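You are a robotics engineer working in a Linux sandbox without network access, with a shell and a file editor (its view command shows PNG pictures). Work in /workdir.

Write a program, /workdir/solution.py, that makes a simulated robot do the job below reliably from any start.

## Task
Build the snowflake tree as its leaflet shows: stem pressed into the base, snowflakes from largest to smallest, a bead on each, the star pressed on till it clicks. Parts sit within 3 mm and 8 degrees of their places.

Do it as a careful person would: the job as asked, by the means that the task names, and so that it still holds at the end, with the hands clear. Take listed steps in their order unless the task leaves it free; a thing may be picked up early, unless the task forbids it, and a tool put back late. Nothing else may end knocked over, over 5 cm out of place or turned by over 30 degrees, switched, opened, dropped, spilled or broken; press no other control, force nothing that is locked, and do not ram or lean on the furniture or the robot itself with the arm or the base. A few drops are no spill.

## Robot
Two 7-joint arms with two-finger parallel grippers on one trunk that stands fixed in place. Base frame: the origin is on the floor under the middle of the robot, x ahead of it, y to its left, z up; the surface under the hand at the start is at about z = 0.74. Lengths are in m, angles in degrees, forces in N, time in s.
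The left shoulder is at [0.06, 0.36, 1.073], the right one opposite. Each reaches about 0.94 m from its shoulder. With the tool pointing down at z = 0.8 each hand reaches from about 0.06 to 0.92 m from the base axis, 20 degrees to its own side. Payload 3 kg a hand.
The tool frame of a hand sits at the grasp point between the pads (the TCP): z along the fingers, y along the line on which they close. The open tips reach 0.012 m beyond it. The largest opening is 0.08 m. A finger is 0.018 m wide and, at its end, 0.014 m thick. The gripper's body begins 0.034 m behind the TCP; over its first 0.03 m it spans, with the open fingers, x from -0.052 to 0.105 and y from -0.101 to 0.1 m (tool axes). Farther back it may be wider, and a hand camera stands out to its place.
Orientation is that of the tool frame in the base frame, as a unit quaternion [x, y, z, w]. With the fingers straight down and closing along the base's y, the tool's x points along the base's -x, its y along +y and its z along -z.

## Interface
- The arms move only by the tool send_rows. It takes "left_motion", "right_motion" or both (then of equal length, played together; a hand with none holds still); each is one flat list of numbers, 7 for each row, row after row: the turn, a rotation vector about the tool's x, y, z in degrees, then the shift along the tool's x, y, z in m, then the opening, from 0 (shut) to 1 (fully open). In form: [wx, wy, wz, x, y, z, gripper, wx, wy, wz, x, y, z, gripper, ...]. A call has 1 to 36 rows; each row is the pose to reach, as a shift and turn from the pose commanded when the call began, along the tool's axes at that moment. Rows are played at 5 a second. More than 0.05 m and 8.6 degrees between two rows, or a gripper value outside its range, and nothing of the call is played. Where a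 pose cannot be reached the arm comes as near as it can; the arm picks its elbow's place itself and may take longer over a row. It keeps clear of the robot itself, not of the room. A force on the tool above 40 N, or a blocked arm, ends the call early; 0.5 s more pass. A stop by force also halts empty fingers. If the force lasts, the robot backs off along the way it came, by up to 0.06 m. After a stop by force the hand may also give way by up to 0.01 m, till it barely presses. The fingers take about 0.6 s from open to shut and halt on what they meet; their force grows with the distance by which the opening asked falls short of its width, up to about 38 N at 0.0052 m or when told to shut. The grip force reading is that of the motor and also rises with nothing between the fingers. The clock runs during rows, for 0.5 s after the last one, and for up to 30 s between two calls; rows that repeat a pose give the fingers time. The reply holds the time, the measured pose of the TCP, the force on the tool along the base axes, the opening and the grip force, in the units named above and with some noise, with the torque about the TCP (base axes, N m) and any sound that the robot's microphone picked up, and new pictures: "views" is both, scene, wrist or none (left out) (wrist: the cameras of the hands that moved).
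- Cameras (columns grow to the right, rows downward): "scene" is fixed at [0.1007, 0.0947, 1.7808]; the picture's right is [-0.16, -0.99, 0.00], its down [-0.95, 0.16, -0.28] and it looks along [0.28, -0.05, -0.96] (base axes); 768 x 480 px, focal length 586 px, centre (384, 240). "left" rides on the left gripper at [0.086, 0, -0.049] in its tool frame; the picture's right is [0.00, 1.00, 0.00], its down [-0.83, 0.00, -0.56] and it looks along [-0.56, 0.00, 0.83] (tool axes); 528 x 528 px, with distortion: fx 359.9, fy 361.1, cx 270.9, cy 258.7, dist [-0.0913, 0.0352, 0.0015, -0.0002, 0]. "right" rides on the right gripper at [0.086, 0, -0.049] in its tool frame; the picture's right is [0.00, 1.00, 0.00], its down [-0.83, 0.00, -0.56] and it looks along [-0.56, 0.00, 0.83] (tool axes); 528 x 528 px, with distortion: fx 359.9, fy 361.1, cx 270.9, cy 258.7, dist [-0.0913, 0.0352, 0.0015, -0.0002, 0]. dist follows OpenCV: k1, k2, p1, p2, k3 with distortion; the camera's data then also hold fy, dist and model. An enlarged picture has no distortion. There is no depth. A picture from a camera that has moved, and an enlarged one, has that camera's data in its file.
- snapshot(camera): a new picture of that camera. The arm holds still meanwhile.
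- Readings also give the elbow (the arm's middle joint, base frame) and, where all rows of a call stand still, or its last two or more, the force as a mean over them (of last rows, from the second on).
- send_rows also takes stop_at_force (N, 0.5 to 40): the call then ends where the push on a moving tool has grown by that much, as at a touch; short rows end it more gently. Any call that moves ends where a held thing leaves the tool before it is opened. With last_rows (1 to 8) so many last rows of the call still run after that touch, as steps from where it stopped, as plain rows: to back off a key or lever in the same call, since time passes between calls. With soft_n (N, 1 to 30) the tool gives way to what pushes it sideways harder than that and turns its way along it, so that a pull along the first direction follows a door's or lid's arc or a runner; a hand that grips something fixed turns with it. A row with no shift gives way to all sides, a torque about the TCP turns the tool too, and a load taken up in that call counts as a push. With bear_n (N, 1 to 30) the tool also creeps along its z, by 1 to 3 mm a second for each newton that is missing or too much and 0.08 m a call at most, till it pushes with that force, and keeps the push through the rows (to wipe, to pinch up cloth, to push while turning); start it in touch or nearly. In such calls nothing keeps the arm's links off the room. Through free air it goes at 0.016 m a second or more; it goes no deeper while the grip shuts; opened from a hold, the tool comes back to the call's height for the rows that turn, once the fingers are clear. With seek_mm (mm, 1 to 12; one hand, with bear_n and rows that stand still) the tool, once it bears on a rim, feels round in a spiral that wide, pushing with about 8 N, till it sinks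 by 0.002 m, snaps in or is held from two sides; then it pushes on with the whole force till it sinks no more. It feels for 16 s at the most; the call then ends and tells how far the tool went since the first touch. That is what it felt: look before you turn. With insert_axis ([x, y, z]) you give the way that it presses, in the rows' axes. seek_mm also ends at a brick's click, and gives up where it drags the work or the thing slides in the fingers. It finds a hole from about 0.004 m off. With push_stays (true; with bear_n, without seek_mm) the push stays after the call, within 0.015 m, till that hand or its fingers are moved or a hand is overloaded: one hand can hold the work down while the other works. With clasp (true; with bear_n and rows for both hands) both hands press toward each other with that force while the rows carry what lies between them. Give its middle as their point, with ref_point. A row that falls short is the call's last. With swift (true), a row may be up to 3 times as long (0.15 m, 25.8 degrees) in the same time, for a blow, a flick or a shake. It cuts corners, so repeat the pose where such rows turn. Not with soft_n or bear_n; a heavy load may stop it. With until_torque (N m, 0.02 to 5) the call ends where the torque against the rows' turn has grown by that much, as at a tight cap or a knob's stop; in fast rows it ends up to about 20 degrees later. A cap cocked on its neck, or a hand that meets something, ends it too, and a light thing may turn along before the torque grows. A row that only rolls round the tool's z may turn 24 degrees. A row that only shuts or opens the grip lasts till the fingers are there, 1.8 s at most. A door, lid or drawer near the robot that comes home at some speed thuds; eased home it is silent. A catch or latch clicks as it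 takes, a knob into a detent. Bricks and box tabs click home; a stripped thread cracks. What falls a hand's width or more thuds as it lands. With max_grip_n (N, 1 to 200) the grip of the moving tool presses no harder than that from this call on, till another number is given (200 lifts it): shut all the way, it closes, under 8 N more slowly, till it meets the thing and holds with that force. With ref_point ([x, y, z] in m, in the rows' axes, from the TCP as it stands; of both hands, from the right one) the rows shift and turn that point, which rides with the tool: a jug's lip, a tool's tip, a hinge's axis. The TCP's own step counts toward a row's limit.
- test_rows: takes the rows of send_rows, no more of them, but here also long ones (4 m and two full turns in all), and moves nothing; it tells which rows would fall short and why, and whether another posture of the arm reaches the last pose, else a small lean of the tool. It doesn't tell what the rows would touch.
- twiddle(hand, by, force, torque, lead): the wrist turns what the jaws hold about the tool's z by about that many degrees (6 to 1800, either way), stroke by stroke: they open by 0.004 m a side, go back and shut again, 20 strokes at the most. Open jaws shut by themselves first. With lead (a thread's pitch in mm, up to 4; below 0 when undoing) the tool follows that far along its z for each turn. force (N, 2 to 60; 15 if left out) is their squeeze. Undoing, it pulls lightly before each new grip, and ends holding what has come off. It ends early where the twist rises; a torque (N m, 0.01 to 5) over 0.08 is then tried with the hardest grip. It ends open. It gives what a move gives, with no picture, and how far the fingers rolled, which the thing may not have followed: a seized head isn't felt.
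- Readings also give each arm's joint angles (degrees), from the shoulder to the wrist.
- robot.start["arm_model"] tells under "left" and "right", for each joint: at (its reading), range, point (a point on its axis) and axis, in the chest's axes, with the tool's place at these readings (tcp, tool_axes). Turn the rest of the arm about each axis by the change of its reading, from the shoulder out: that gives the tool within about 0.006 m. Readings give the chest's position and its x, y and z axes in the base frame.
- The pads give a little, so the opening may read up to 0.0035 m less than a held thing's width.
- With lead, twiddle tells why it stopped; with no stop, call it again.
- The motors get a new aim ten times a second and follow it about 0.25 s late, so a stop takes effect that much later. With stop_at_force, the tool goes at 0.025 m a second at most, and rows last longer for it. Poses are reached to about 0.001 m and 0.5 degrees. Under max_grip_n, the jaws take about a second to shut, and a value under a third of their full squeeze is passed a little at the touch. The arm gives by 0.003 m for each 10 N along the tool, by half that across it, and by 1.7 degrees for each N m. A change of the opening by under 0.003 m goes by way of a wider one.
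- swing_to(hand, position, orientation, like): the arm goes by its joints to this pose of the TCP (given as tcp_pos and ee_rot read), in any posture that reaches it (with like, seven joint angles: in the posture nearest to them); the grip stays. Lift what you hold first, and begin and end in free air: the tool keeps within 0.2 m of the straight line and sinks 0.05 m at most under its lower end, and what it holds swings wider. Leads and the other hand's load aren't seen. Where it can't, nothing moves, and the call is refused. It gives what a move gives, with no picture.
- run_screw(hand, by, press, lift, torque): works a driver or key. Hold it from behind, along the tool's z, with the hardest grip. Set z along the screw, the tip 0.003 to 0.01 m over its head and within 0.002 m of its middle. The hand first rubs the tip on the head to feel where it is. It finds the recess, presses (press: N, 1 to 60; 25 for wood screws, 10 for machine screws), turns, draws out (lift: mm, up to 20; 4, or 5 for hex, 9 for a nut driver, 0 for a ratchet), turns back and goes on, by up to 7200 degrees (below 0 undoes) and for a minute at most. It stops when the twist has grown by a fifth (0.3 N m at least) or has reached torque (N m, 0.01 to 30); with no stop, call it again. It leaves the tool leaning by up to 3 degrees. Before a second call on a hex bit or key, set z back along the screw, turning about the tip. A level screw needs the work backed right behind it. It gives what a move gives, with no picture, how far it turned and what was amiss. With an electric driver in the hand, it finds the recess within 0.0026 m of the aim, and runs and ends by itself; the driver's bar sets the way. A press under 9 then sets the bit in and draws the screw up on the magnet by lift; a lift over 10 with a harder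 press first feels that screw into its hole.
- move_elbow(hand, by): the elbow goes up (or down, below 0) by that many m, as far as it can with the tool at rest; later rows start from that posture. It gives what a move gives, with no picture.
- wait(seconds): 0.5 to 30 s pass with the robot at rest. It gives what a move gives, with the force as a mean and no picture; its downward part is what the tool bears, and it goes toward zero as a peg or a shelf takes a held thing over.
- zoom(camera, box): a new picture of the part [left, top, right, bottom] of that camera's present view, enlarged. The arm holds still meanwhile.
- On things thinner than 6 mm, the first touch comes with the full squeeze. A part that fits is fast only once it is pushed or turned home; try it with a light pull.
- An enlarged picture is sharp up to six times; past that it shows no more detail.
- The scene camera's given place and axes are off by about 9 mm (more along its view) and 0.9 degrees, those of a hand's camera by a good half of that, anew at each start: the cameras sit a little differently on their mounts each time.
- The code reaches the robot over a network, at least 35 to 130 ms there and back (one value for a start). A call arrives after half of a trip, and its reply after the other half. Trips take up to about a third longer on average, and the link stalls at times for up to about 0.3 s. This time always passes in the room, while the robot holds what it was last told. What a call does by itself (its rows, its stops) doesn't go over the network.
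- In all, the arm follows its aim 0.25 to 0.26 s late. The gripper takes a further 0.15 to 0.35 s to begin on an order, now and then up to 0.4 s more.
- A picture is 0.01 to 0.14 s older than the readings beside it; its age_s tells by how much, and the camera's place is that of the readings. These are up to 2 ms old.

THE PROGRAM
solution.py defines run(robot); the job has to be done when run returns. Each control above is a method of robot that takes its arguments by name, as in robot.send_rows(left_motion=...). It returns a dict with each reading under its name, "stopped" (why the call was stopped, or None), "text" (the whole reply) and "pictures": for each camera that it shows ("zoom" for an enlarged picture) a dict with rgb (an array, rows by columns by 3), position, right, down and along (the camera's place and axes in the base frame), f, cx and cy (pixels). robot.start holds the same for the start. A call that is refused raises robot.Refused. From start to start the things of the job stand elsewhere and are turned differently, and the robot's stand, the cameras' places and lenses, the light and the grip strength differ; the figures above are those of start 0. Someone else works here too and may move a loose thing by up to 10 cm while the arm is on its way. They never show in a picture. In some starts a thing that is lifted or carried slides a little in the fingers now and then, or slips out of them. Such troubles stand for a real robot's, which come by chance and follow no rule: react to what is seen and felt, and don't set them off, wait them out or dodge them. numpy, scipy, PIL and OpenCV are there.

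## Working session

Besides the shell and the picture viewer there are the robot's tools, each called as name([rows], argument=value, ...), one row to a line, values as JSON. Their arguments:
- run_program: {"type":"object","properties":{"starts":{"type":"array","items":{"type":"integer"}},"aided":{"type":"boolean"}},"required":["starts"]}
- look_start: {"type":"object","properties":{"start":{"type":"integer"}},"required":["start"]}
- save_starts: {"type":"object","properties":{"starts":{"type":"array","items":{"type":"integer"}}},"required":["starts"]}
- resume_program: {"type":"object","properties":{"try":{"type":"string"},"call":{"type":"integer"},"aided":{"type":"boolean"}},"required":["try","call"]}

Start 0 reads:
time: 0.0
left_tcp_pos: [0.5162, 0.289, 1.0992]
left_ee_rot: [0.0, 1.0, 0.0, 0.0]
left_wrist_force: [-0.4, -0.6, -0.9]
left_moment: [0.02, 0.0, 0.01]
left_finger_gap: 0.0799
left_gripper_force: 0.1
left_joint angles: [3.2, -16.0, 5.3, 131.8, 1.6, 64.1, 7.6]
left_elbow: [0.0507, 0.3528, 1.3978]
right_tcp_pos: [0.5491, -0.2207, 1.0253]
right_ee_rot: [-0.001, 1.0, 0.0, 0.0]
right_wrist_force: [0.8, 0.0, -0.5]
right_moment: [0.02, -0.04, -0.02]
right_finger_gap: 0.0801
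right_gripper_force: 0.1
right_joint angles: [10.9, -3.6, 4.9, 130.0, 0.4, 53.6, 15.5]
right_elbow: [0.1185, -0.3417, 1.3924]
chest position: [0.0001, 0.0, 1.073]
chest axes: [[1.0, 0.0004, 0.0], [-0.0004, 1.0, 0.0], [0.0, 0.0, 1.0]]
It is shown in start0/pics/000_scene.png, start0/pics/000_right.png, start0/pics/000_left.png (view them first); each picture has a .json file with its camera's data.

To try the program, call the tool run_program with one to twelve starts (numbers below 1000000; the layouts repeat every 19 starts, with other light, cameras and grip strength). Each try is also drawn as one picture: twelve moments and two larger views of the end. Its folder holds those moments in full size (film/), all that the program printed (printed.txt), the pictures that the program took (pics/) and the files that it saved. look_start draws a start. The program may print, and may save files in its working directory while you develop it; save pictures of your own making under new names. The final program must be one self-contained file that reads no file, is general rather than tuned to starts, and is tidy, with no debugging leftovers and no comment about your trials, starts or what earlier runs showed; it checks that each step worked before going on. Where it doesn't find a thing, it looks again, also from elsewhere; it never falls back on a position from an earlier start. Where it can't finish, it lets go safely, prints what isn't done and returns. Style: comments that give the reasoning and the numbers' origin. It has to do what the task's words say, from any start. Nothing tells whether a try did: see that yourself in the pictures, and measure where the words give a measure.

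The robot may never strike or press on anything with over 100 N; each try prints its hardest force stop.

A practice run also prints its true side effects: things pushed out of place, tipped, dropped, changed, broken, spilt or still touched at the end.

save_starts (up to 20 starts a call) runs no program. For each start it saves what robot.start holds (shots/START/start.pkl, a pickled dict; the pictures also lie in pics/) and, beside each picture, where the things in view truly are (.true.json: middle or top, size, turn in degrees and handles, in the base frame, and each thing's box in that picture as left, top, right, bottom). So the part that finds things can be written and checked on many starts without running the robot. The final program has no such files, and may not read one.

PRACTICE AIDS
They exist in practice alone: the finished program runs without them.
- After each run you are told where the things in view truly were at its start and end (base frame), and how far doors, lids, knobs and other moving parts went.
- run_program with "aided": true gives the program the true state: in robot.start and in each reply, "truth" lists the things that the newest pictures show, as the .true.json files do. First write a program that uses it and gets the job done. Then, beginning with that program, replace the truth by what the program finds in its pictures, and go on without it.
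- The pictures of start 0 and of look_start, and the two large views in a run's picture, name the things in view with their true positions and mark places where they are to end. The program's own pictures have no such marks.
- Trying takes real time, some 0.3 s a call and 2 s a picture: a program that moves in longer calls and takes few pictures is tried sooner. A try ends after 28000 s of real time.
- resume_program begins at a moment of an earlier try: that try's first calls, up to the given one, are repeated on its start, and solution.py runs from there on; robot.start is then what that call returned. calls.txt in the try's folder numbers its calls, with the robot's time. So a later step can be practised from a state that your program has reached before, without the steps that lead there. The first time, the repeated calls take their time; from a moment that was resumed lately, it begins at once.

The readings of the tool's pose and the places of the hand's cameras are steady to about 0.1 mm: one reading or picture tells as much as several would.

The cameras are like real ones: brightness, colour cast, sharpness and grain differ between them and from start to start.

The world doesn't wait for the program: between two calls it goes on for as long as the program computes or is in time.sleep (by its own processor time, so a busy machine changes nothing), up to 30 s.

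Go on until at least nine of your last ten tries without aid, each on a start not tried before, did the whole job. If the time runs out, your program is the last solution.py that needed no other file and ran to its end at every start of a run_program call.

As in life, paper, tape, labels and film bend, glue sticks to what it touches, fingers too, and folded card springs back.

```bash
cd /workdir; ls -laR . | head -50; cat start0/pics/*.json; nproc; free -g; python3 -V; python3 -c "import cv2, numpy, scipy; print(cv2.__version__, numpy.__version__, scipy.__version__)"
```

```text
.:
total 16
drwxr-xr-x  4 agent agent 4096 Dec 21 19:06 .
drwxr-xr-x 22 root  root  4096 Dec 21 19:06 ..
drwxr-xr-x  2 agent agent 4096 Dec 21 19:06 pics
drwxr-xr-x  3 agent agent 4096 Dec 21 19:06 start0

./pics:
total 8
drwxr-xr-x 2 agent agent 4096 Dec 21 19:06 .
drwxr-xr-x 4 agent agent 4096 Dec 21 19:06 ..

./start0:
total 12
drwxr-xr-x 3 agent agent 4096 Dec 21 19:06 .
drwxr-xr-x 4 agent agent 4096 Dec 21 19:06 ..
drwxr-xr-x 2 agent agent 4096 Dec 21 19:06 pics

./start0/pics:
total 1168
drwxr-xr-x 2 agent agent   4096 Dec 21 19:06 .
drwxr-xr-x 3 agent agent   4096 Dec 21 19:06 ..
-rw-r--r-- 1 agent agent    272 Jan  1  1970 000_left.json
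-rw-r--r-- 1 agent agent 343040 Jan  1  1970 000_left.png
-rw-r--r-- 1 agent agent    274 Jan  1  1970 000_right.json
-rw-r--r-- 1 agent agent 337611 Jan  1  1970 000_right.png
-rw-r--r-- 1 agent agent    196 Jan  1  1970 000_scene.json
-rw-r--r-- 1 agent agent 491178 Jan  1  1970 000_scene.png
{"position": [0.4304, 0.2898, 1.1476], "right": [-0.002, 1.0, -0.0004], "down": [0.8272, 0.0019, 0.562], "along": [0.562, 0.0008, -0.8272], "f": 359.9, "cx": 270.9, "cy": 258.7, "fy": 361.1, "dist": [-0.0913, 0.0352, 0.0015, -0.0002, 0], "model": "radial", "age_s": 0.097}{"position": [0.4633, -0.2203, 1.0733], "right": [-0.0019, 1.0, -0.0005], "down": [0.827, 0.0019, 0.5621], "along": [0.5621, 0.0007, -0.827], "f": 359.9, "cx": 270.9, "cy": 258.7, "fy": 361.1, "dist": [-0.0913, 0.0352, 0.0015, -0.0002, 0], "model": "radial", "age_s": 0.097}{"position": [0.1007, 0.0947, 1.7808], "right": [-0.1648, -0.9863, 0.0], "down": [-0.9454, 0.158, -0.2849], "along": [0.281, -0.047, -0.9586], "f": 586.4, "cx": 384.0, "cy": 240.0, "age_s": 0.088}2
               total        used        free      shared  buff/cache   available
Mem:               3           0           3           0           0           3
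Swap:              0           0           0
Python 3.13.15
4.12.0 2.3.5 1.16.1
```

View /workdir/start0/pics/000_scene.png

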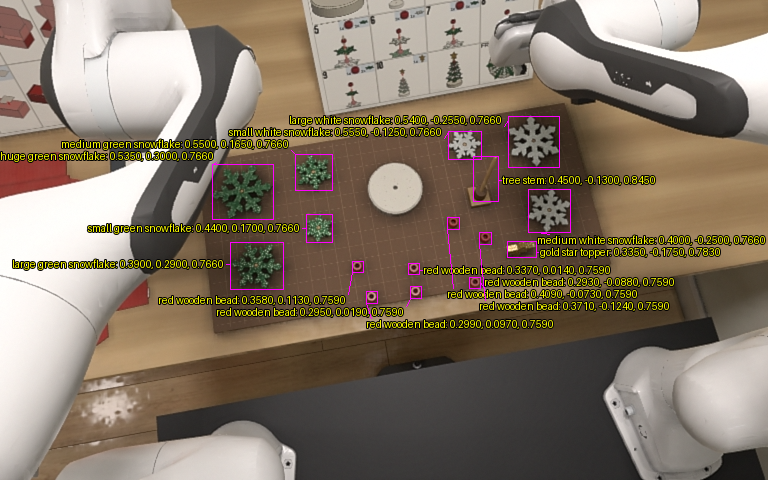

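View /workdir/start0/pics/000_right.png

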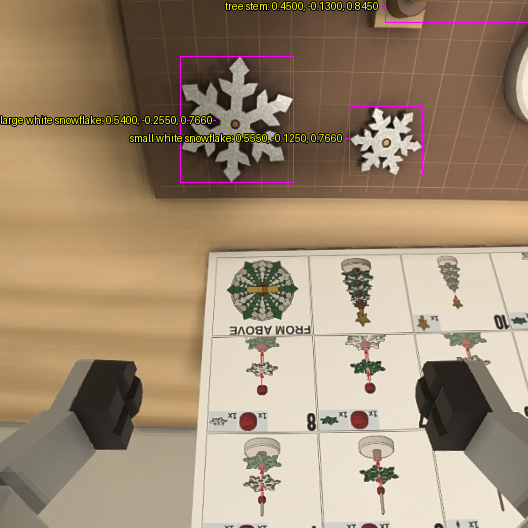

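View /workdir/start0/pics/000_left.png

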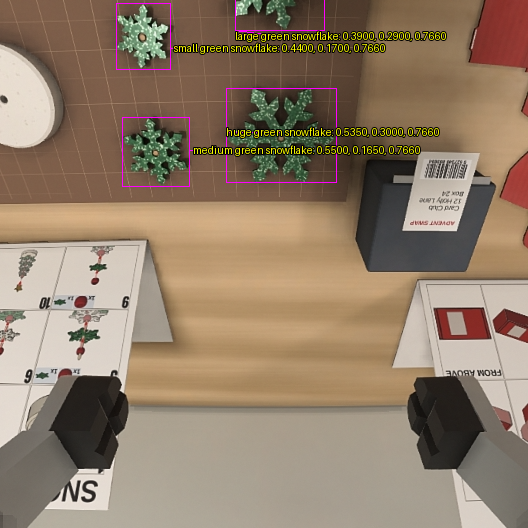

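save_starts(starts=[0,1,2,3,4,5,6,7,8,9,10,11,12,13,14,15,16,17,18])

```text
shots/0: start.pkl, pics/000_scene.true.json, pics/000_right.true.json, pics/000_left.true.json
shots/1: start.pkl, pics/000_scene.true.json, pics/000_right.true.json, pics/000_left.true.json
shots/2: start.pkl, pics/000_scene.true.json, pics/000_right.true.json, pics/000_left.true.json
shots/3: start.pkl, pics/000_scene.true.json, pics/000_right.true.json, pics/000_left.true.json
shots/4: start.pkl, pics/000_scene.true.json, pics/000_right.true.json, pics/000_left.true.json
shots/5: start.pkl, pics/000_scene.true.json, pics/000_right.true.json, pics/000_left.true.json
shots/6: start.pkl, pics/000_scene.true.json, pics/000_right.true.json, pics/000_left.true.json
shots/7: start.pkl, pics/000_scene.true.json, pics/000_right.true.json, pics/000_left.true.json
shots/8: start.pkl, pics/000_scene.true.json, pics/000_right.true.json, pics/000_left.true.json
shots/9: start.pkl, pics/000_scene.true.json, pics/000_right.true.json, pics/000_left.true.json
shots/10: start.pkl, pics/000_scene.true.json, pics/000_right.true.json, pics/000_left.true.json
shots/11: start.pkl, pics/000_scene.true.json, pics/000_right.true.json, pics/000_left.true.json
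shots/12: start.pkl, pics/000_scene.true.json, pics/000_right.true.json, pics/000_left.true.json
shots/13: start.pkl, pics/000_scene.true.json, pics/000_right.true.json, pics/000_left.true.json
shots/14: start.pkl, pics/000_scene.true.json, pics/000_right.true.json, pics/000_left.true.json
shots/15: start.pkl, pics/000_scene.true.json, pics/000_right.true.json, pics/000_left.true.json
shots/16: start.pkl, pics/000_scene.true.json, pics/000_right.true.json, pics/000_left.true.json
shots/17: start.pkl, pics/000_scene.true.json, pics/000_right.true.json, pics/000_left.true.json
shots/18: start.pkl, pics/000_scene.true.json, pics/000_right.true.json, pics/000_left.true.json
```

```bash
cd /workdir; ls shots/0 shots/0/pics; cat shots/0/pics/000_scene.true.json; echo; python3 -c "
import pickle
d=pickle.load(open('shots/0/start.pkl','rb'))
for k,v in d.items():
    if k=='pictures':
        for c,p in v.items(): print(c,{kk:(vv if kk!='rgb' else vv.shape) for kk,vv in p.items()})
    else: print(k,repr(v))
"
```

```text
shots/0:
pics
start.pkl

shots/0/pics:
000_left.json
000_left.png
000_left.true.json
000_right.json
000_right.png
000_right.true.json
000_scene.json
000_scene.png
000_scene.true.json
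{"time_s": 0.0, "things": [{"name": "huge green snowflake", "centre": [0.535, 0.3, 0.766], "size": [0.114, 0.099, 0.004], "yaw": -90.0, "tilt": 0, "foot_top_z": [0.764, 0.768], "box": [212, 164, 273, 219]}, {"name": "red wooden bead", "centre": [0.337, 0.014, 0.759], "size": [0.021, 0.021, 0.015], "yaw": -91.0, "tilt": 0, "foot_top_z": [0.752, 0.767], "box": [408, 263, 419, 274]}, {"name": "large white snowflake", "centre": [0.54, -0.255, 0.766], "size": [0.104, 0.09, 0.004], "yaw": -67.0, "tilt": 0, "foot_top_z": [0.764, 0.768], "box": [508, 116, 559, 167]}, {"name": "red wooden bead", "centre": [0.293, -0.088, 0.759], "size": [0.021, 0.021, 0.015], "yaw": 1.0, "tilt": 0, "foot_top_z": [0.752, 0.767], "box": [469, 277, 480, 288]}, {"name": "large green snowflake", "centre": [0.39, 0.29, 0.766], "size": [0.094, 0.081, 0.004], "yaw": -44.0, "tilt": 0, "foot_top_z": [0.764, 0.768], "box": [230, 242, 283, 289]}, {"name": "red wooden bead", "centre": [0.409, -0.073, 0.759], "size": [0.021, 0.021, 0.015], "yaw": 118.0, "tilt": 0, "foot_top_z": [0.752, 0.767], "box": [447, 217, 459, 229]}, {"name": "medium white snowflake", "centre": [0.4, -0.25, 0.766], "size": [0.084, 0.073, 0.004], "yaw": -21.0, "tilt": 0, "foot_top_z": [0.764, 0.768], "box": [528, 189, 570, 232]}, {"name": "red wooden bead", "centre": [0.371, -0.124, 0.759], "size": [0.021, 0.021, 0.015], "yaw": -174.0, "tilt": 0, "foot_top_z": [0.752, 0.767], "box": [479, 232, 491, 244]}, {"name": "medium green snowflake", "centre": [0.55, 0.165, 0.766], "size": [0.074, 0.064, 0.004], "yaw": 2.0, "tilt": 0, "foot_top_z": [0.764, 0.768], "box": [295, 154, 332, 190]}, {"name": "red wooden bead", "centre": [0.358, 0.113, 0.759], "size": [0.021, 0.021, 0.015], "yaw": -2.0, "tilt": 0, "foot_top_z": [0.752, 0.767], "box": [352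, 261, 363, 272]}, {"name": "small white snowflake", "centre": [0.555, -0.125, 0.766], "size": [0.064, 0.055, 0.004], "yaw": 25.0, "tilt": 0, "foot_top_z": [0.764, 0.768], "box": [448, 131, 481, 159]}, {"name": "red wooden bead", "centre": [0.295, 0.019, 0.759], "size": [0.021, 0.021, 0.015], "yaw": 50.0, "tilt": 0, "foot_top_z": [0.752, 0.767], "box": [410, 286, 421, 298]}, {"name": "small green snowflake", "centre": [0.44, 0.17, 0.766], "size": [0.054, 0.047, 0.004], "yaw": 48.0, "tilt": 0, "foot_top_z": [0.764, 0.768], "box": [306, 214, 332, 242]}, {"name": "red wooden bead", "centre": [0.299, 0.097, 0.759], "size": [0.021, 0.021, 0.015], "yaw": 59.0, "tilt": 0, "foot_top_z": [0.752, 0.767], "box": [366, 291, 377, 303]}, {"name": "tree stem", "centre": [0.45, -0.13, 0.845], "size": [0.024, 0.024, 0.185], "yaw": -90.0, "tilt": 0, "foot_top_z": [0.753, 0.938], "box": [473, 156, 498, 201]}, {"name": "gold star topper", "centre": [0.335, -0.175, 0.783], "size": [0.049, 0.013, 0.062], "yaw": -90.0, "tilt": 0, "foot_top_z": [0.752, 0.814], "box": [507, 241, 536, 257]}]}
stopped None
text 'time: 0.0\nleft_tcp_pos: [0.5162, 0.289, 1.0992]\nleft_ee_rot: [0.0, 1.0, 0.0, 0.0]\nleft_wrist_force: [-0.4, -0.6, -0.9]\nleft_moment: [0.02, 0.0, 0.01]\nleft_finger_gap: 0.0799\nleft_gripper_force: 0.1\nleft_joint angles: [3.2, -16.0, 5.3, 131.8, 1.6, 64.1, 7.6]\nleft_elbow: [0.0507, 0.3528, 1.3978]\nright_tcp_pos: [0.5491, -0.2207, 1.0253]\nright_ee_rot: [-0.001, 1.0, 0.0, 0.0]\nright_wrist_force: [0.8, 0.0, -0.5]\nright_moment: [0.02, -0.04, -0.02]\nright_finger_gap: 0.0801\nright_gripper_force: 0.1\nright_joint angles: [10.9, -3.6, 4.9, 130.0, 0.4, 53.6, 15.5]\nright_elbow: [0.1185, -0.3417, 1.3924]\nchest position: [0.0001, 0.0, 1.073]\nchest axes: [[1.0, 0.0004, 0.0], [-0.0004, 1.0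, 0.0], [0.0, 0.0, 1.0]]'
time 0.0
left_tcp_pos [0.5162, 0.289, 1.0992]
left_ee_rot [0.0, 1.0, 0.0, 0.0]
left_wrist_force [-0.4, -0.6, -0.9]
left_moment [0.02, 0.0, 0.01]
left_finger_gap 0.0799
left_gripper_force 0.1
left_joint angles [3.2, -16.0, 5.3, 131.8, 1.6, 64.1, 7.6]
left_elbow [0.0507, 0.3528, 1.3978]
right_tcp_pos [0.5491, -0.2207, 1.0253]
right_ee_rot [-0.001, 1.0, 0.0, 0.0]
right_wrist_force [0.8, 0.0, -0.5]
right_moment [0.02, -0.04, -0.02]
right_finger_gap 0.0801
right_gripper_force 0.1
right_joint angles [10.9, -3.6, 4.9, 130.0, 0.4, 53.6, 15.5]
right_elbow [0.1185, -0.3417, 1.3924]
chest position [0.0001, 0.0, 1.073]
chest axes [[1.0, 0.0004, 0.0], [-0.0004, 1.0, 0.0], [0.0, 0.0, 1.0]]
scene {'position': array([0.1007, 0.0947, 1.7808]), 'right': array([-0.1648, -0.9863,  0.    ]), 'down': array([-0.9454,  0.158 , -0.2849]), 'along': array([ 0.281 , -0.047 , -0.9586]), 'f': 586.4, 'cx': 384.0, 'cy': 240.0, 'age_s': 0.088, 'rgb': (480, 768, 3)}
right {'position': array([ 0.4633, -0.2203,  1.0733]), 'right': array([-1.9e-03,  1.0e+00, -5.0e-04]), 'down': array([0.827 , 0.0019, 0.5621]), 'along': array([ 5.621e-01,  7.000e-04, -8.270e-01]), 'f': 359.9, 'cx': 270.9, 'cy': 258.7, 'fy': 361.1, 'dist': array([-0.0913,  0.0352,  0.0015, -0.0002,  0.    ]), 'model': 'radial', 'age_s': 0.097, 'rgb': (528, 528, 3)}
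left {'position': array([0.4304, 0.2898, 1.1476]), 'right': array([-2.e-03,  1.e+00, -4.e-04]), 'down': array([0.8272, 0.0019, 0.562 ]), 'along': array([ 5.620e-01,  8.000e-04, -8.272e-01]), 'f': 359.9, 'cx': 270.9, 'cy': 258.7, 'fy': 361.1, 'dist': array([-0.0913,  0.0352,  0.0015, -0.0002,  0.    ]), 'model': 'radial', 'age_s': 0.097, 'rgb': (528, 528, 3)}
arm_model {'left': {'at': [3.18, -16.04, 5.29, 131.84, 1.62, 64.15, 7.58], 'range': [[-164.0, 164.0], [-99.0, 99.0], [-164.0, 164.0], [6.0, 174.0], [-164.0, 164.0], [-33.0, 179.0], [-209.0, 119.0]], 'point': [[0.06, 0.36, 0.0], [0.06, 0.36, 0.0], [-0.0272, 0.3648, 0.3037], [0.0513, 0.3529, 0.3264], [0.4292, 0.3004, 0.2331], [0.4292, 0.3004, 0.2331], [0.5164, 0.2888, 0.1261]], 'axis': [[0.0, 0.0, -1.0], [0.0555, 0.9985, 0.0], [0.2758, -0.0153, -0.9611], [0.1436, 0.9893, 0.0254], [-0.8921, 0.1183, 0.4362], [0.1315, 0.9913, 0.0], [0.0001, 0.0, 1.0]], 'slides': [False, False, False, False, False, False, False], 'tcp': [0.5164, 0.2888, 0.0261], 'tool_axes': [[-1.0, -0.0004, 0.0001], [-0.0004, 1.0, 0.0], [-0.0001, 0.0, -1.0]]}, 'right': {'at': [10.91, -3.63, 4.9, 129.99, 0.38, 53.62, 15.54], 'range': [[-164.0, 164.0], [-99.0, 99.0], [-164.0, 164.0], [6.0, 174.0], [-164.0, 164.0], [-33.0, 179.0], [-209.0, 119.0]], 'point': [[0.06, -0.36, 0.0], [0.06, -0.36, 0.0], [0.0404, -0.3638, 0.3154], [0.1196, -0.3413, 0.3206], [0.4644, -0.2447, 0.1592], [0.4644, -0.2447, 0.1592], [0.5492, -0.2211, 0.0522]], 'axis': [[0.0, 0.0, 1.0], [-0.1893, 0.9819, 0.0], [-0.0621, -0.012, 0.998], [-0.2723, 0.9622, -0.0054], [0.7756, 0.2161, -0.5931], [-0.2684, 0.9633, 0.0], [0.0, 0.0, -1.0]], 'slides': [False, False, False, False, False, False, False], 'tcp': [0.5492, -0.2211, -0.0478], 'tool_axes': [[-1.0, -0.0006, 0.0], [-0.0006, 1.0, 0.0], [0.0,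 0.0, -1.0]]}}
```

```bash
cd /workdir; python3 -c "
import cv2, numpy as np
for k in range(0,19,6):
    ims=[cv2.imread(f'shots/{i}/pics/000_scene.png') for i in range(k,min(k+6,19))]
    while len(ims)<6: ims.append(np.zeros_like(ims[0]))
    m=np.vstack([np.hstack(ims[j:j+2]) for j in (0,2,4)])
    cv2.imwrite(f'/tmp/m{k}.png',m)
"
```

```text
(no output)
```

View /tmp/m0.png

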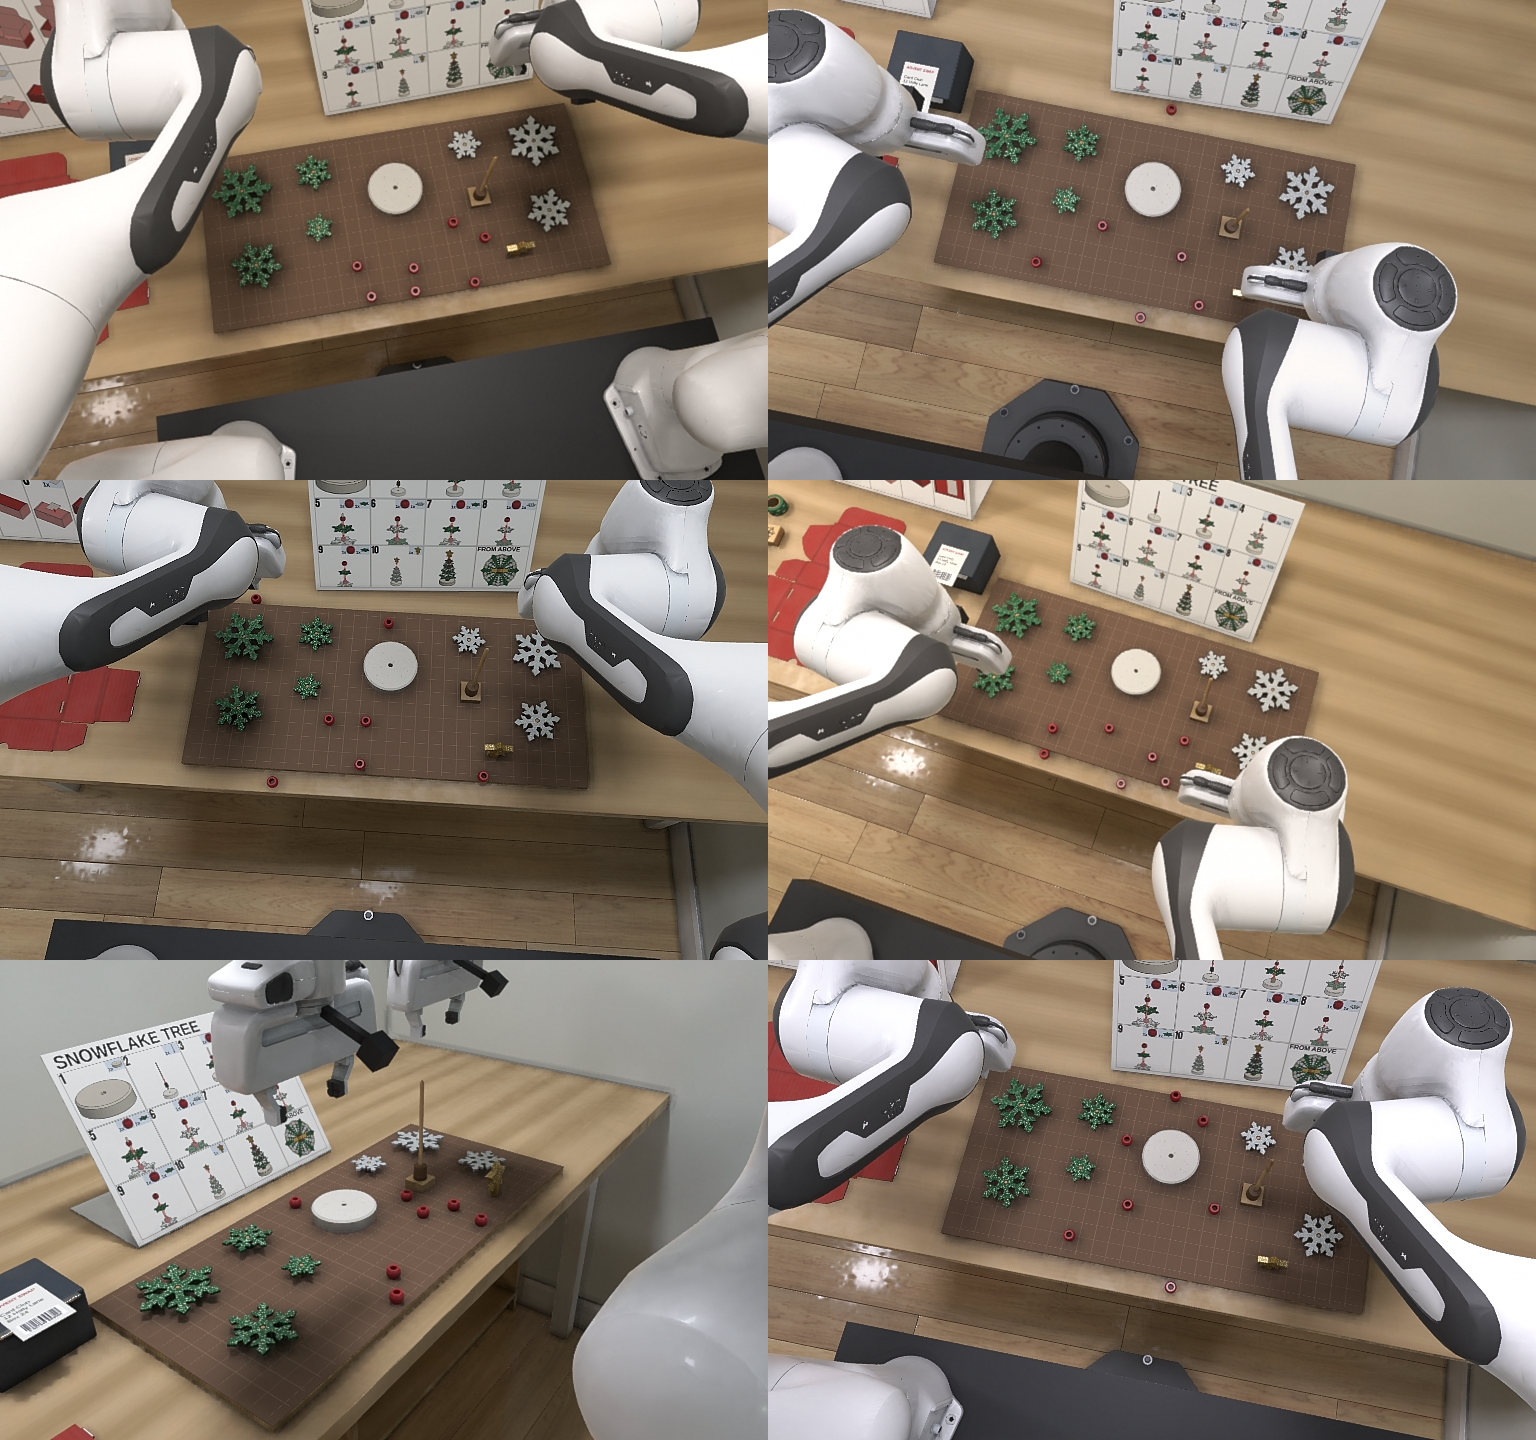

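View /tmp/m6.png

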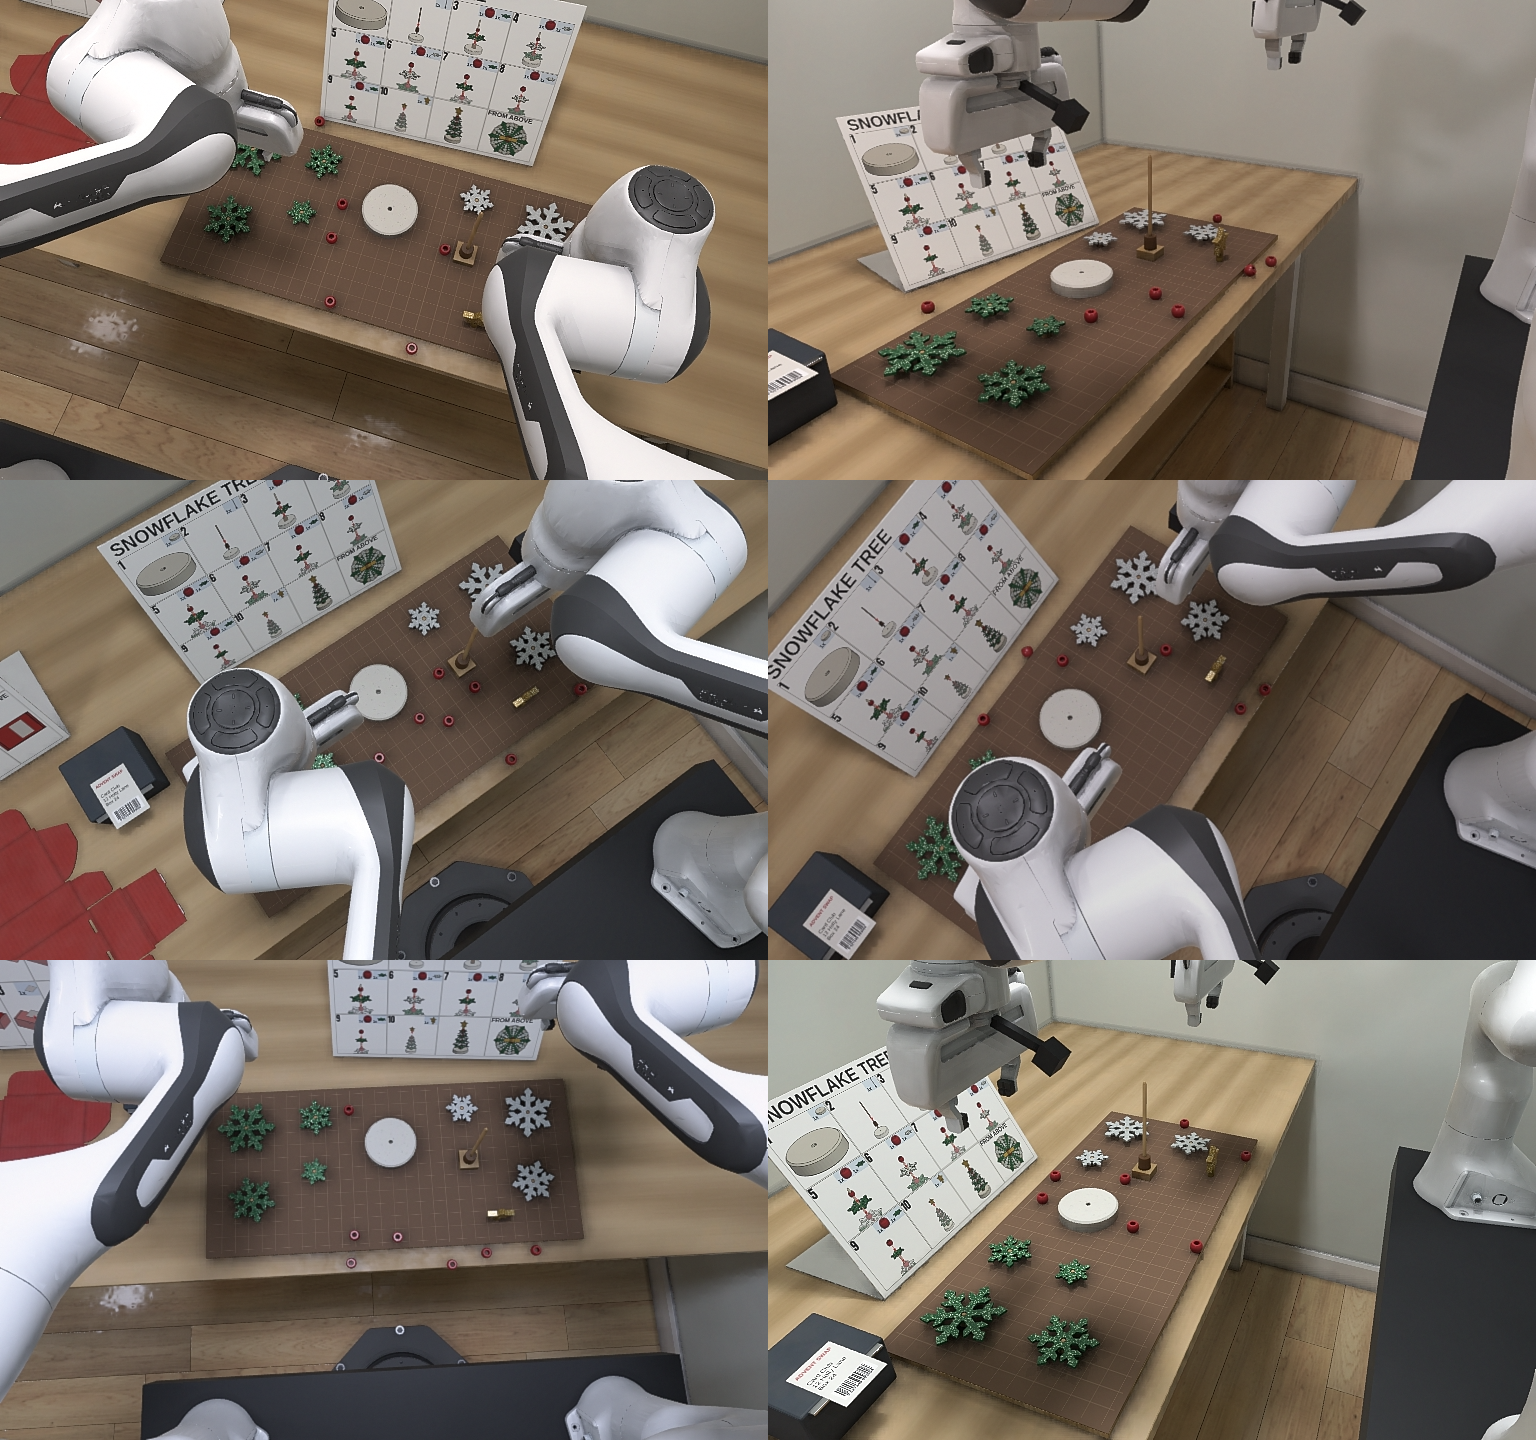

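```bash
cd /workdir; python3 -c "
import json,pickle
for i in range(19):
    t=json.load(open(f'shots/{i}/pics/000_scene.true.json'))['things']
    d=pickle.load(open(f'shots/{i}/start.pkl','rb'))
    print(i, len(t), d['left_tcp_pos'], d['right_tcp_pos'], d['chest position'], d['scene']['position'] if 'scene' in d else d['pictures']['scene']['position'])
    print('   ', '; '.join(f\"{''.join(w[0] for w in x['name'].split())} {x['centre'][0]:.3f},{x['centre'][1]:.3f},{x['yaw']:.0f}\" for x in t if 'bead' not in x['name']), t[0]['foot_top_z'])
"
```

```text
0 16 [0.5162, 0.289, 1.0992] [0.5491, -0.2207, 1.0253] [0.0001, 0.0, 1.073] [0.1007 0.0947 1.7808]
    hgs 0.535,0.300,-90; lws 0.540,-0.255,-67; lgs 0.390,0.290,-44; mws 0.400,-0.250,-21; mgs 0.550,0.165,2; sws 0.555,-0.125,25; sgs 0.440,0.170,48; ts 0.450,-0.130,-90; gst 0.335,-0.175,-90 [0.764, 0.768]
1 16 [0.6194, 0.1728, 1.0621] [0.5296, -0.3664, 1.0408] [0.0002, -0.0002, 1.0732] [ 0.464  -0.1557  1.7839]
    hgs 0.735,0.150,-90; lws 0.740,-0.405,-67; lgs 0.590,0.140,-44; mws 0.600,-0.400,-21; mgs 0.750,0.015,2; sws 0.755,-0.275,25; sgs 0.640,0.020,48; ts 0.650,-0.280,-90; gst 0.535,-0.325,-90 [0.764, 0.768]
2 16 [0.6407, 0.2209, 1.0263] [0.6053, -0.3006, 1.018] [0.0, -0.0001, 1.0732] [ 0.1761 -0.0367  1.7467]
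    hgs 0.685,0.250,-90; lws 0.690,-0.305,-67; lgs 0.540,0.240,-44; mws 0.550,-0.300,-21; mgs 0.700,0.115,2; sws 0.705,-0.175,25; sgs 0.590,0.120,48; ts 0.600,-0.180,-90; gst 0.485,-0.225,-90 [0.764, 0.768]
3 16 [0.5795, 0.2614, 1.0047] [0.4766, -0.233, 1.037] [0.0, 0.0001, 1.0729] [ 0.3352 -0.1233  1.7835]
    hgs 0.785,0.300,-90; lws 0.790,-0.255,-67; lgs 0.640,0.290,-44; mws 0.650,-0.250,-21; mgs 0.800,0.165,2; sws 0.805,-0.125,25; sgs 0.690,0.170,48; ts 0.700,-0.130,-90; gst 0.585,-0.175,-90 [0.764, 0.768]
4 16 [0.5137, 0.2144, 1.0355] [0.5926, -0.1521, 1.0238] [-0.0001, -0.0, 1.0732] [0.0594 0.6848 1.2931]
    hgs 0.685,0.300,-90; lws 0.690,-0.255,-67; lgs 0.540,0.290,-44; mws 0.550,-0.250,-21; mgs 0.700,0.165,2; sws 0.705,-0.125,25; sgs 0.590,0.170,48; ts 0.600,-0.130,-90; gst 0.485,-0.175,-90 [0.764, 0.768]
5 16 [0.5066, 0.3246, 1.0527] [0.4999, -0.2118, 1.0512] [0.0001, -0.0001, 1.073] [ 1.6390e-01 -1.0000e-03  1.7716e+00]
    hgs 0.585,0.300,-90; lws 0.590,-0.255,-67; lgs 0.440,0.290,-44; mws 0.450,-0.250,-21; mgs 0.600,0.165,2; sws 0.605,-0.125,25; sgs 0.490,0.170,48; ts 0.500,-0.130,-90; gst 0.385,-0.175,-90 [0.764, 0.768]
6 16 [0.5857, 0.1608, 1.0765] [0.5261, -0.3041, 1.0332] [-0.0001, 0.0, 1.0727] [ 0.2509 -0.1388  1.7574]
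    hgs 0.735,0.250,-90; lws 0.740,-0.305,-67; lgs 0.590,0.240,-44; mws 0.600,-0.300,-21; mgs 0.750,0.115,2; sws 0.755,-0.175,25; sgs 0.640,0.120,48; ts 0.650,-0.180,-90; gst 0.535,-0.225,-90 [0.764, 0.768]
7 16 [0.634, 0.1648, 1.0051] [0.456, -0.2602, 1.0954] [0.0001, -0.0, 1.0729] [0.1644 0.6432 1.1853]
    hgs 0.735,0.250,-90; lws 0.740,-0.305,-67; lgs 0.590,0.240,-44; mws 0.600,-0.300,-21; mgs 0.750,0.115,2; sws 0.755,-0.175,25; sgs 0.640,0.120,48; ts 0.650,-0.180,-90; gst 0.535,-0.225,-90 [0.764, 0.768]
8 16 [0.5139, 0.1026, 1.0579] [0.5078, -0.2601, 1.0898] [0.0001, 0.0001, 1.073] [0.3677 0.0715 1.7682]
    hgs 0.635,0.200,-90; lws 0.640,-0.355,-67; lgs 0.490,0.190,-44; mws 0.500,-0.350,-21; mgs 0.650,0.065,2; sws 0.655,-0.225,25; sgs 0.540,0.070,48; ts 0.550,-0.230,-90; gst 0.435,-0.275,-90 [0.764, 0.768]
9 16 [0.5323, 0.0974, 1.0895] [0.6029, -0.3201, 1.019] [0.0, 0.0, 1.073] [0.4163 0.0976 1.8011]
    hgs 0.735,0.200,-90; lws 0.740,-0.355,-67; lgs 0.590,0.190,-44; mws 0.600,-0.350,-21; mgs 0.750,0.065,2; sws 0.755,-0.225,25; sgs 0.640,0.070,48; ts 0.650,-0.230,-90; gst 0.535,-0.275,-90 [0.764, 0.768]
10 16 [0.611, 0.3003, 1.0822] [0.6506, -0.2432, 1.0894] [-0.0002, -0.0001, 1.073] [0.2723 0.0637 1.7837]
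    hgs 0.635,0.300,-90; lws 0.640,-0.255,-67; lgs 0.490,0.290,-44; mws 0.500,-0.250,-21; mgs 0.650,0.165,2; sws 0.655,-0.125,25; sgs 0.540,0.170,48; ts 0.550,-0.130,-90; gst 0.435,-0.175,-90 [0.764, 0.768]
11 16 [0.6409, 0.19, 1.0613] [0.5174, -0.2256, 1.0581] [0.0001, 0.0002, 1.0732] [0.2504 0.6833 1.3573]
    hgs 0.685,0.250,-90; lws 0.690,-0.305,-67; lgs 0.540,0.240,-44; mws 0.550,-0.300,-21; mgs 0.700,0.115,2; sws 0.705,-0.175,25; sgs 0.590,0.120,48; ts 0.600,-0.180,-90; gst 0.485,-0.225,-90 [0.764, 0.768]
12 16 [0.5369, 0.3626, 1.0225] [0.5255, -0.1535, 1.0936] [0.0002, -0.0, 1.0731] [0.2029 0.0987 1.8183]
    hgs 0.635,0.350,-90; lws 0.640,-0.205,-67; lgs 0.490,0.340,-44; mws 0.500,-0.200,-21; mgs 0.650,0.215,2; sws 0.655,-0.075,25; sgs 0.540,0.220,48; ts 0.550,-0.080,-90; gst 0.435,-0.125,-90 [0.764, 0.768]
13 16 [0.4078, 0.0481, 1.0717] [0.4696, -0.3688, 1.0508] [0.0001, 0.0, 1.0731] [ 0.3167 -0.0811  1.8004]
    hgs 0.635,0.150,-90; lws 0.640,-0.405,-67; lgs 0.490,0.140,-44; mws 0.500,-0.400,-21; mgs 0.650,0.015,2; sws 0.655,-0.275,25; sgs 0.540,0.020,48; ts 0.550,-0.280,-90; gst 0.435,-0.325,-90 [0.764, 0.768]
14 16 [0.5935, 0.2677, 1.0145] [0.5125, -0.2024, 1.0329] [0.0, 0.0, 1.073] [ 0.1507 -0.0141  1.7647]
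    hgs 0.585,0.250,-90; lws 0.590,-0.305,-67; lgs 0.440,0.240,-44; mws 0.450,-0.300,-21; mgs 0.600,0.115,2; sws 0.605,-0.175,25; sgs 0.490,0.120,48; ts 0.500,-0.180,-90; gst 0.385,-0.225,-90 [0.764, 0.768]
15 16 [0.6202, 0.2897, 1.015] [0.5093, -0.2836, 1.043] [0.0001, -0.0, 1.0731] [0.1976 0.0088 1.8104]
    hgs 0.535,0.300,-90; lws 0.540,-0.255,-67; lgs 0.390,0.290,-44; mws 0.400,-0.250,-21; mgs 0.550,0.165,2; sws 0.555,-0.125,25; sgs 0.440,0.170,48; ts 0.450,-0.130,-90; gst 0.335,-0.175,-90 [0.764, 0.768]
16 16 [0.6714, 0.1434, 1.0499] [0.4458, -0.2712, 1.0248] [0.0002, 0.0001, 1.0728] [ 0.329  -0.2319  1.7755]
    hgs 0.735,0.200,-90; lws 0.740,-0.355,-67; lgs 0.590,0.190,-44; mws 0.600,-0.350,-21; mgs 0.750,0.065,2; sws 0.755,-0.225,25; sgs 0.640,0.070,48; ts 0.650,-0.230,-90; gst 0.535,-0.275,-90 [0.764, 0.768]
17 16 [0.5924, 0.3392, 0.9983] [0.6025, -0.2447, 1.068] [0.0001, -0.0003, 1.073] [ 0.1798 -0.6479  1.4452]
    hgs 0.635,0.300,-90; lws 0.640,-0.255,-67; lgs 0.490,0.290,-44; mws 0.500,-0.250,-21; mgs 0.650,0.165,2; sws 0.655,-0.125,25; sgs 0.540,0.170,48; ts 0.550,-0.130,-90; gst 0.435,-0.175,-90 [0.764, 0.768]
18 16 [0.5449, 0.3359, 1.0204] [0.6012, -0.2207, 1.0118] [-0.0001, 0.0001, 1.0731] [ 0.1315 -0.0667  1.8009]
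    hgs 0.535,0.350,-90; lws 0.540,-0.205,-67; lgs 0.390,0.340,-44; mws 0.400,-0.200,-21; mgs 0.550,0.215,2; sws 0.555,-0.075,25; sgs 0.440,0.220,48; ts 0.450,-0.080,-90; gst 0.335,-0.125,-90 [0.764, 0.768]
```

```bash
cd /workdir; python3 -c "
import json,pickle
for i in range(19):
    t=json.load(open(f'shots/{i}/pics/000_scene.true.json'))['things']
    s=[x for x in t if x['name']=='tree stem'][0]['centre']
    ox,oy=s[0]-0.45,s[1]+0.13
    print(i,f'off {ox:.2f},{oy:.2f}', '; '.join(f\"{x['centre'][0]-ox:.3f},{x['centre'][1]-oy:.3f},{x['foot_top_z'][0]:.3f},t{x['tilt']}\" for x in t if 'bead' in x['name']))
"
cat > solution.py <<'EOF'
import numpy as np, cv2, pickle
from scipy.spatial.transform import Rotation as R
def run(robot):
    print(robot.start.keys())
    r = robot.zoom(camera='scene', box=[30,40,350,300])
    print(r['text'])
    print({k:v for k,v in r['pictures']['zoom'].items() if k!='rgb'})
    r = robot.zoom(camera='scene', box=[360,100,520,250])
    r = robot.zoom(camera='scene', box=[380,180,460,240])
    r = robot.zoom(camera='scene', box=[460,190,530,245])
    r = robot.zoom(camera='scene', box=[120,290,310,400])
    r = robot.zoom(camera='scene', box=[290,220,420,290])
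    print(robot.start.get('truth'))
EOF
```

```text
0 off 0.00,0.00 0.337,0.014,0.752,t0; 0.293,-0.088,0.752,t0; 0.409,-0.073,0.752,t0; 0.371,-0.124,0.752,t0; 0.358,0.113,0.752,t0; 0.295,0.019,0.752,t0; 0.299,0.097,0.752,t0
1 off 0.20,-0.15 0.408,0.096,0.752,t0; 0.651,0.017,0.740,t180; 0.261,-0.003,0.740,t0; 0.381,-0.054,0.752,t0; 0.321,0.198,0.752,t0; 0.439,-0.379,0.740,t180; 0.302,-0.100,0.752,t0
2 off 0.15,-0.05 0.628,0.294,0.740,t0; 0.300,0.063,0.752,t0; 0.292,-0.154,0.752,t0; 0.381,0.058,0.752,t0; 0.380,0.125,0.752,t0; 0.262,0.215,0.740,t0; 0.584,0.029,0.752,t0
3 off 0.25,0.00 0.326,0.139,0.752,t0; 0.332,-0.066,0.752,t0; 0.361,0.033,0.752,t0; 0.383,-0.116,0.752,t0; 0.265,-0.024,0.740,t0; 0.274,0.139,0.740,t0; 0.293,-0.105,0.752,t0
4 off 0.15,0.00 0.572,0.043,0.752,t0; 0.302,0.142,0.752,t0; 0.442,-0.079,0.752,t0; 0.364,-0.097,0.752,t0; 0.336,0.102,0.752,t0; 0.391,-0.051,0.752,t0; 0.307,-0.083,0.752,t0
5 off 0.05,0.00 0.269,-0.021,0.740,t0; 0.392,0.077,0.752,t0; 0.609,0.033,0.752,t0; 0.570,-0.024,0.752,t0; 0.321,0.163,0.752,t0; 0.414,-0.070,0.752,t0; 0.508,0.102,0.752,t0
6 off 0.20,-0.05 0.639,0.206,0.738,t150; 0.299,0.069,0.752,t0; 0.629,0.272,0.740,t0; 0.265,-0.085,0.740,t0; 0.448,-0.094,0.752,t0; 0.411,0.104,0.752,t0; 0.479,0.106,0.752,t0
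7 off 0.20,-0.05 0.307,0.033,0.752,t0; 0.409,0.108,0.752,t0; 0.273,-0.166,0.736,t54; 0.653,0.193,0.740,t180; 0.258,-0.225,0.740,t180; 0.363,0.002,0.752,t0; 0.430,-0.375,0.740,t180
8 off 0.10,-0.10 0.413,-0.013,0.752,t0; 0.380,-0.051,0.752,t0; 0.459,-0.088,0.752,t0; 0.403,-0.125,0.752,t0; 0.396,0.084,0.752,t0; 0.293,-0.274,0.752,t0; 0.265,-0.102,0.740,t0
9 off 0.20,-0.10 0.610,0.099,0.752,t0; 0.626,-0.039,0.735,t55; 0.427,-0.169,0.752,t0; 0.251,-0.205,0.740,t180; 0.268,-0.154,0.740,t0; 0.388,0.067,0.752,t0; 0.562,-0.057,0.752,t0
10 off 0.10,0.00 0.305,0.017,0.752,t0; 0.313,0.098,0.752,t0; 0.268,-0.151,0.740,t0; 0.249,-0.083,0.740,t180; 0.564,0.099,0.752,t0; 0.262,0.107,0.740,t0; 0.268,-0.246,0.740,t0
11 off 0.15,-0.05 0.404,0.032,0.752,t0; 0.293,0.040,0.752,t0; 0.594,-0.052,0.752,t0; 0.472,-0.091,0.752,t0; 0.580,0.018,0.752,t0; 0.289,-0.254,0.752,t0; 0.442,-0.333,0.752,t0
12 off 0.10,0.05 0.652,0.297,0.740,t180; 0.530,0.399,0.740,t0; 0.613,0.135,0.752,t0; 0.397,-0.131,0.752,t0; 0.257,-0.101,0.740,t0; 0.305,0.147,0.752,t0; 0.272,0.089,0.740,t0
13 off 0.10,-0.15 0.298,0.216,0.752,t0; 0.291,0.288,0.752,t0; 0.250,-0.024,0.740,t180; 0.531,0.101,0.752,t0; 0.330,-0.106,0.752,t0; 0.486,-0.074,0.752,t0; 0.261,0.057,0.740,t0
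14 off 0.05,-0.05 0.417,-0.052,0.752,t0; 0.303,0.017,0.752,t0; 0.403,-0.167,0.752,t0; 0.589,-0.003,0.752,t0; 0.298,0.218,0.752,t0; 0.274,0.118,0.740,t0; 0.492,0.095,0.752,t0
15 off 0.00,0.00 0.267,0.255,0.740,t0; 0.448,0.094,0.752,t0; 0.394,0.391,0.740,t0; 0.388,-0.065,0.752,t0; 0.304,-0.251,0.752,t0; 0.577,0.093,0.752,t0; 0.304,-0.103,0.752,t0
16 off 0.20,-0.10 0.579,0.045,0.752,t0; 0.294,0.163,0.752,t0; 0.479,0.396,0.740,t0; 0.358,0.104,0.752,t0; 0.488,-0.105,0.752,t0; 0.415,0.059,0.752,t0; 0.374,0.160,0.752,t0
17 off 0.10,0.00 0.603,0.100,0.752,t0; 0.255,0.228,0.740,t0; 0.304,0.063,0.752,t0; 0.273,-0.189,0.740,t0; 0.270,-0.105,0.740,t0; 0.378,0.119,0.752,t0; 0.486,-0.124,0.752,t0
18 off 0.00,0.05 0.427,0.407,0.740,t180; 0.264,0.091,0.740,t0; 0.302,0.178,0.752,t0; 0.271,-0.055,0.740,t0; 0.395,-0.146,0.752,t0; 0.273,-0.006,0.740,t0; 0.394,-0.002,0.752,t0
```

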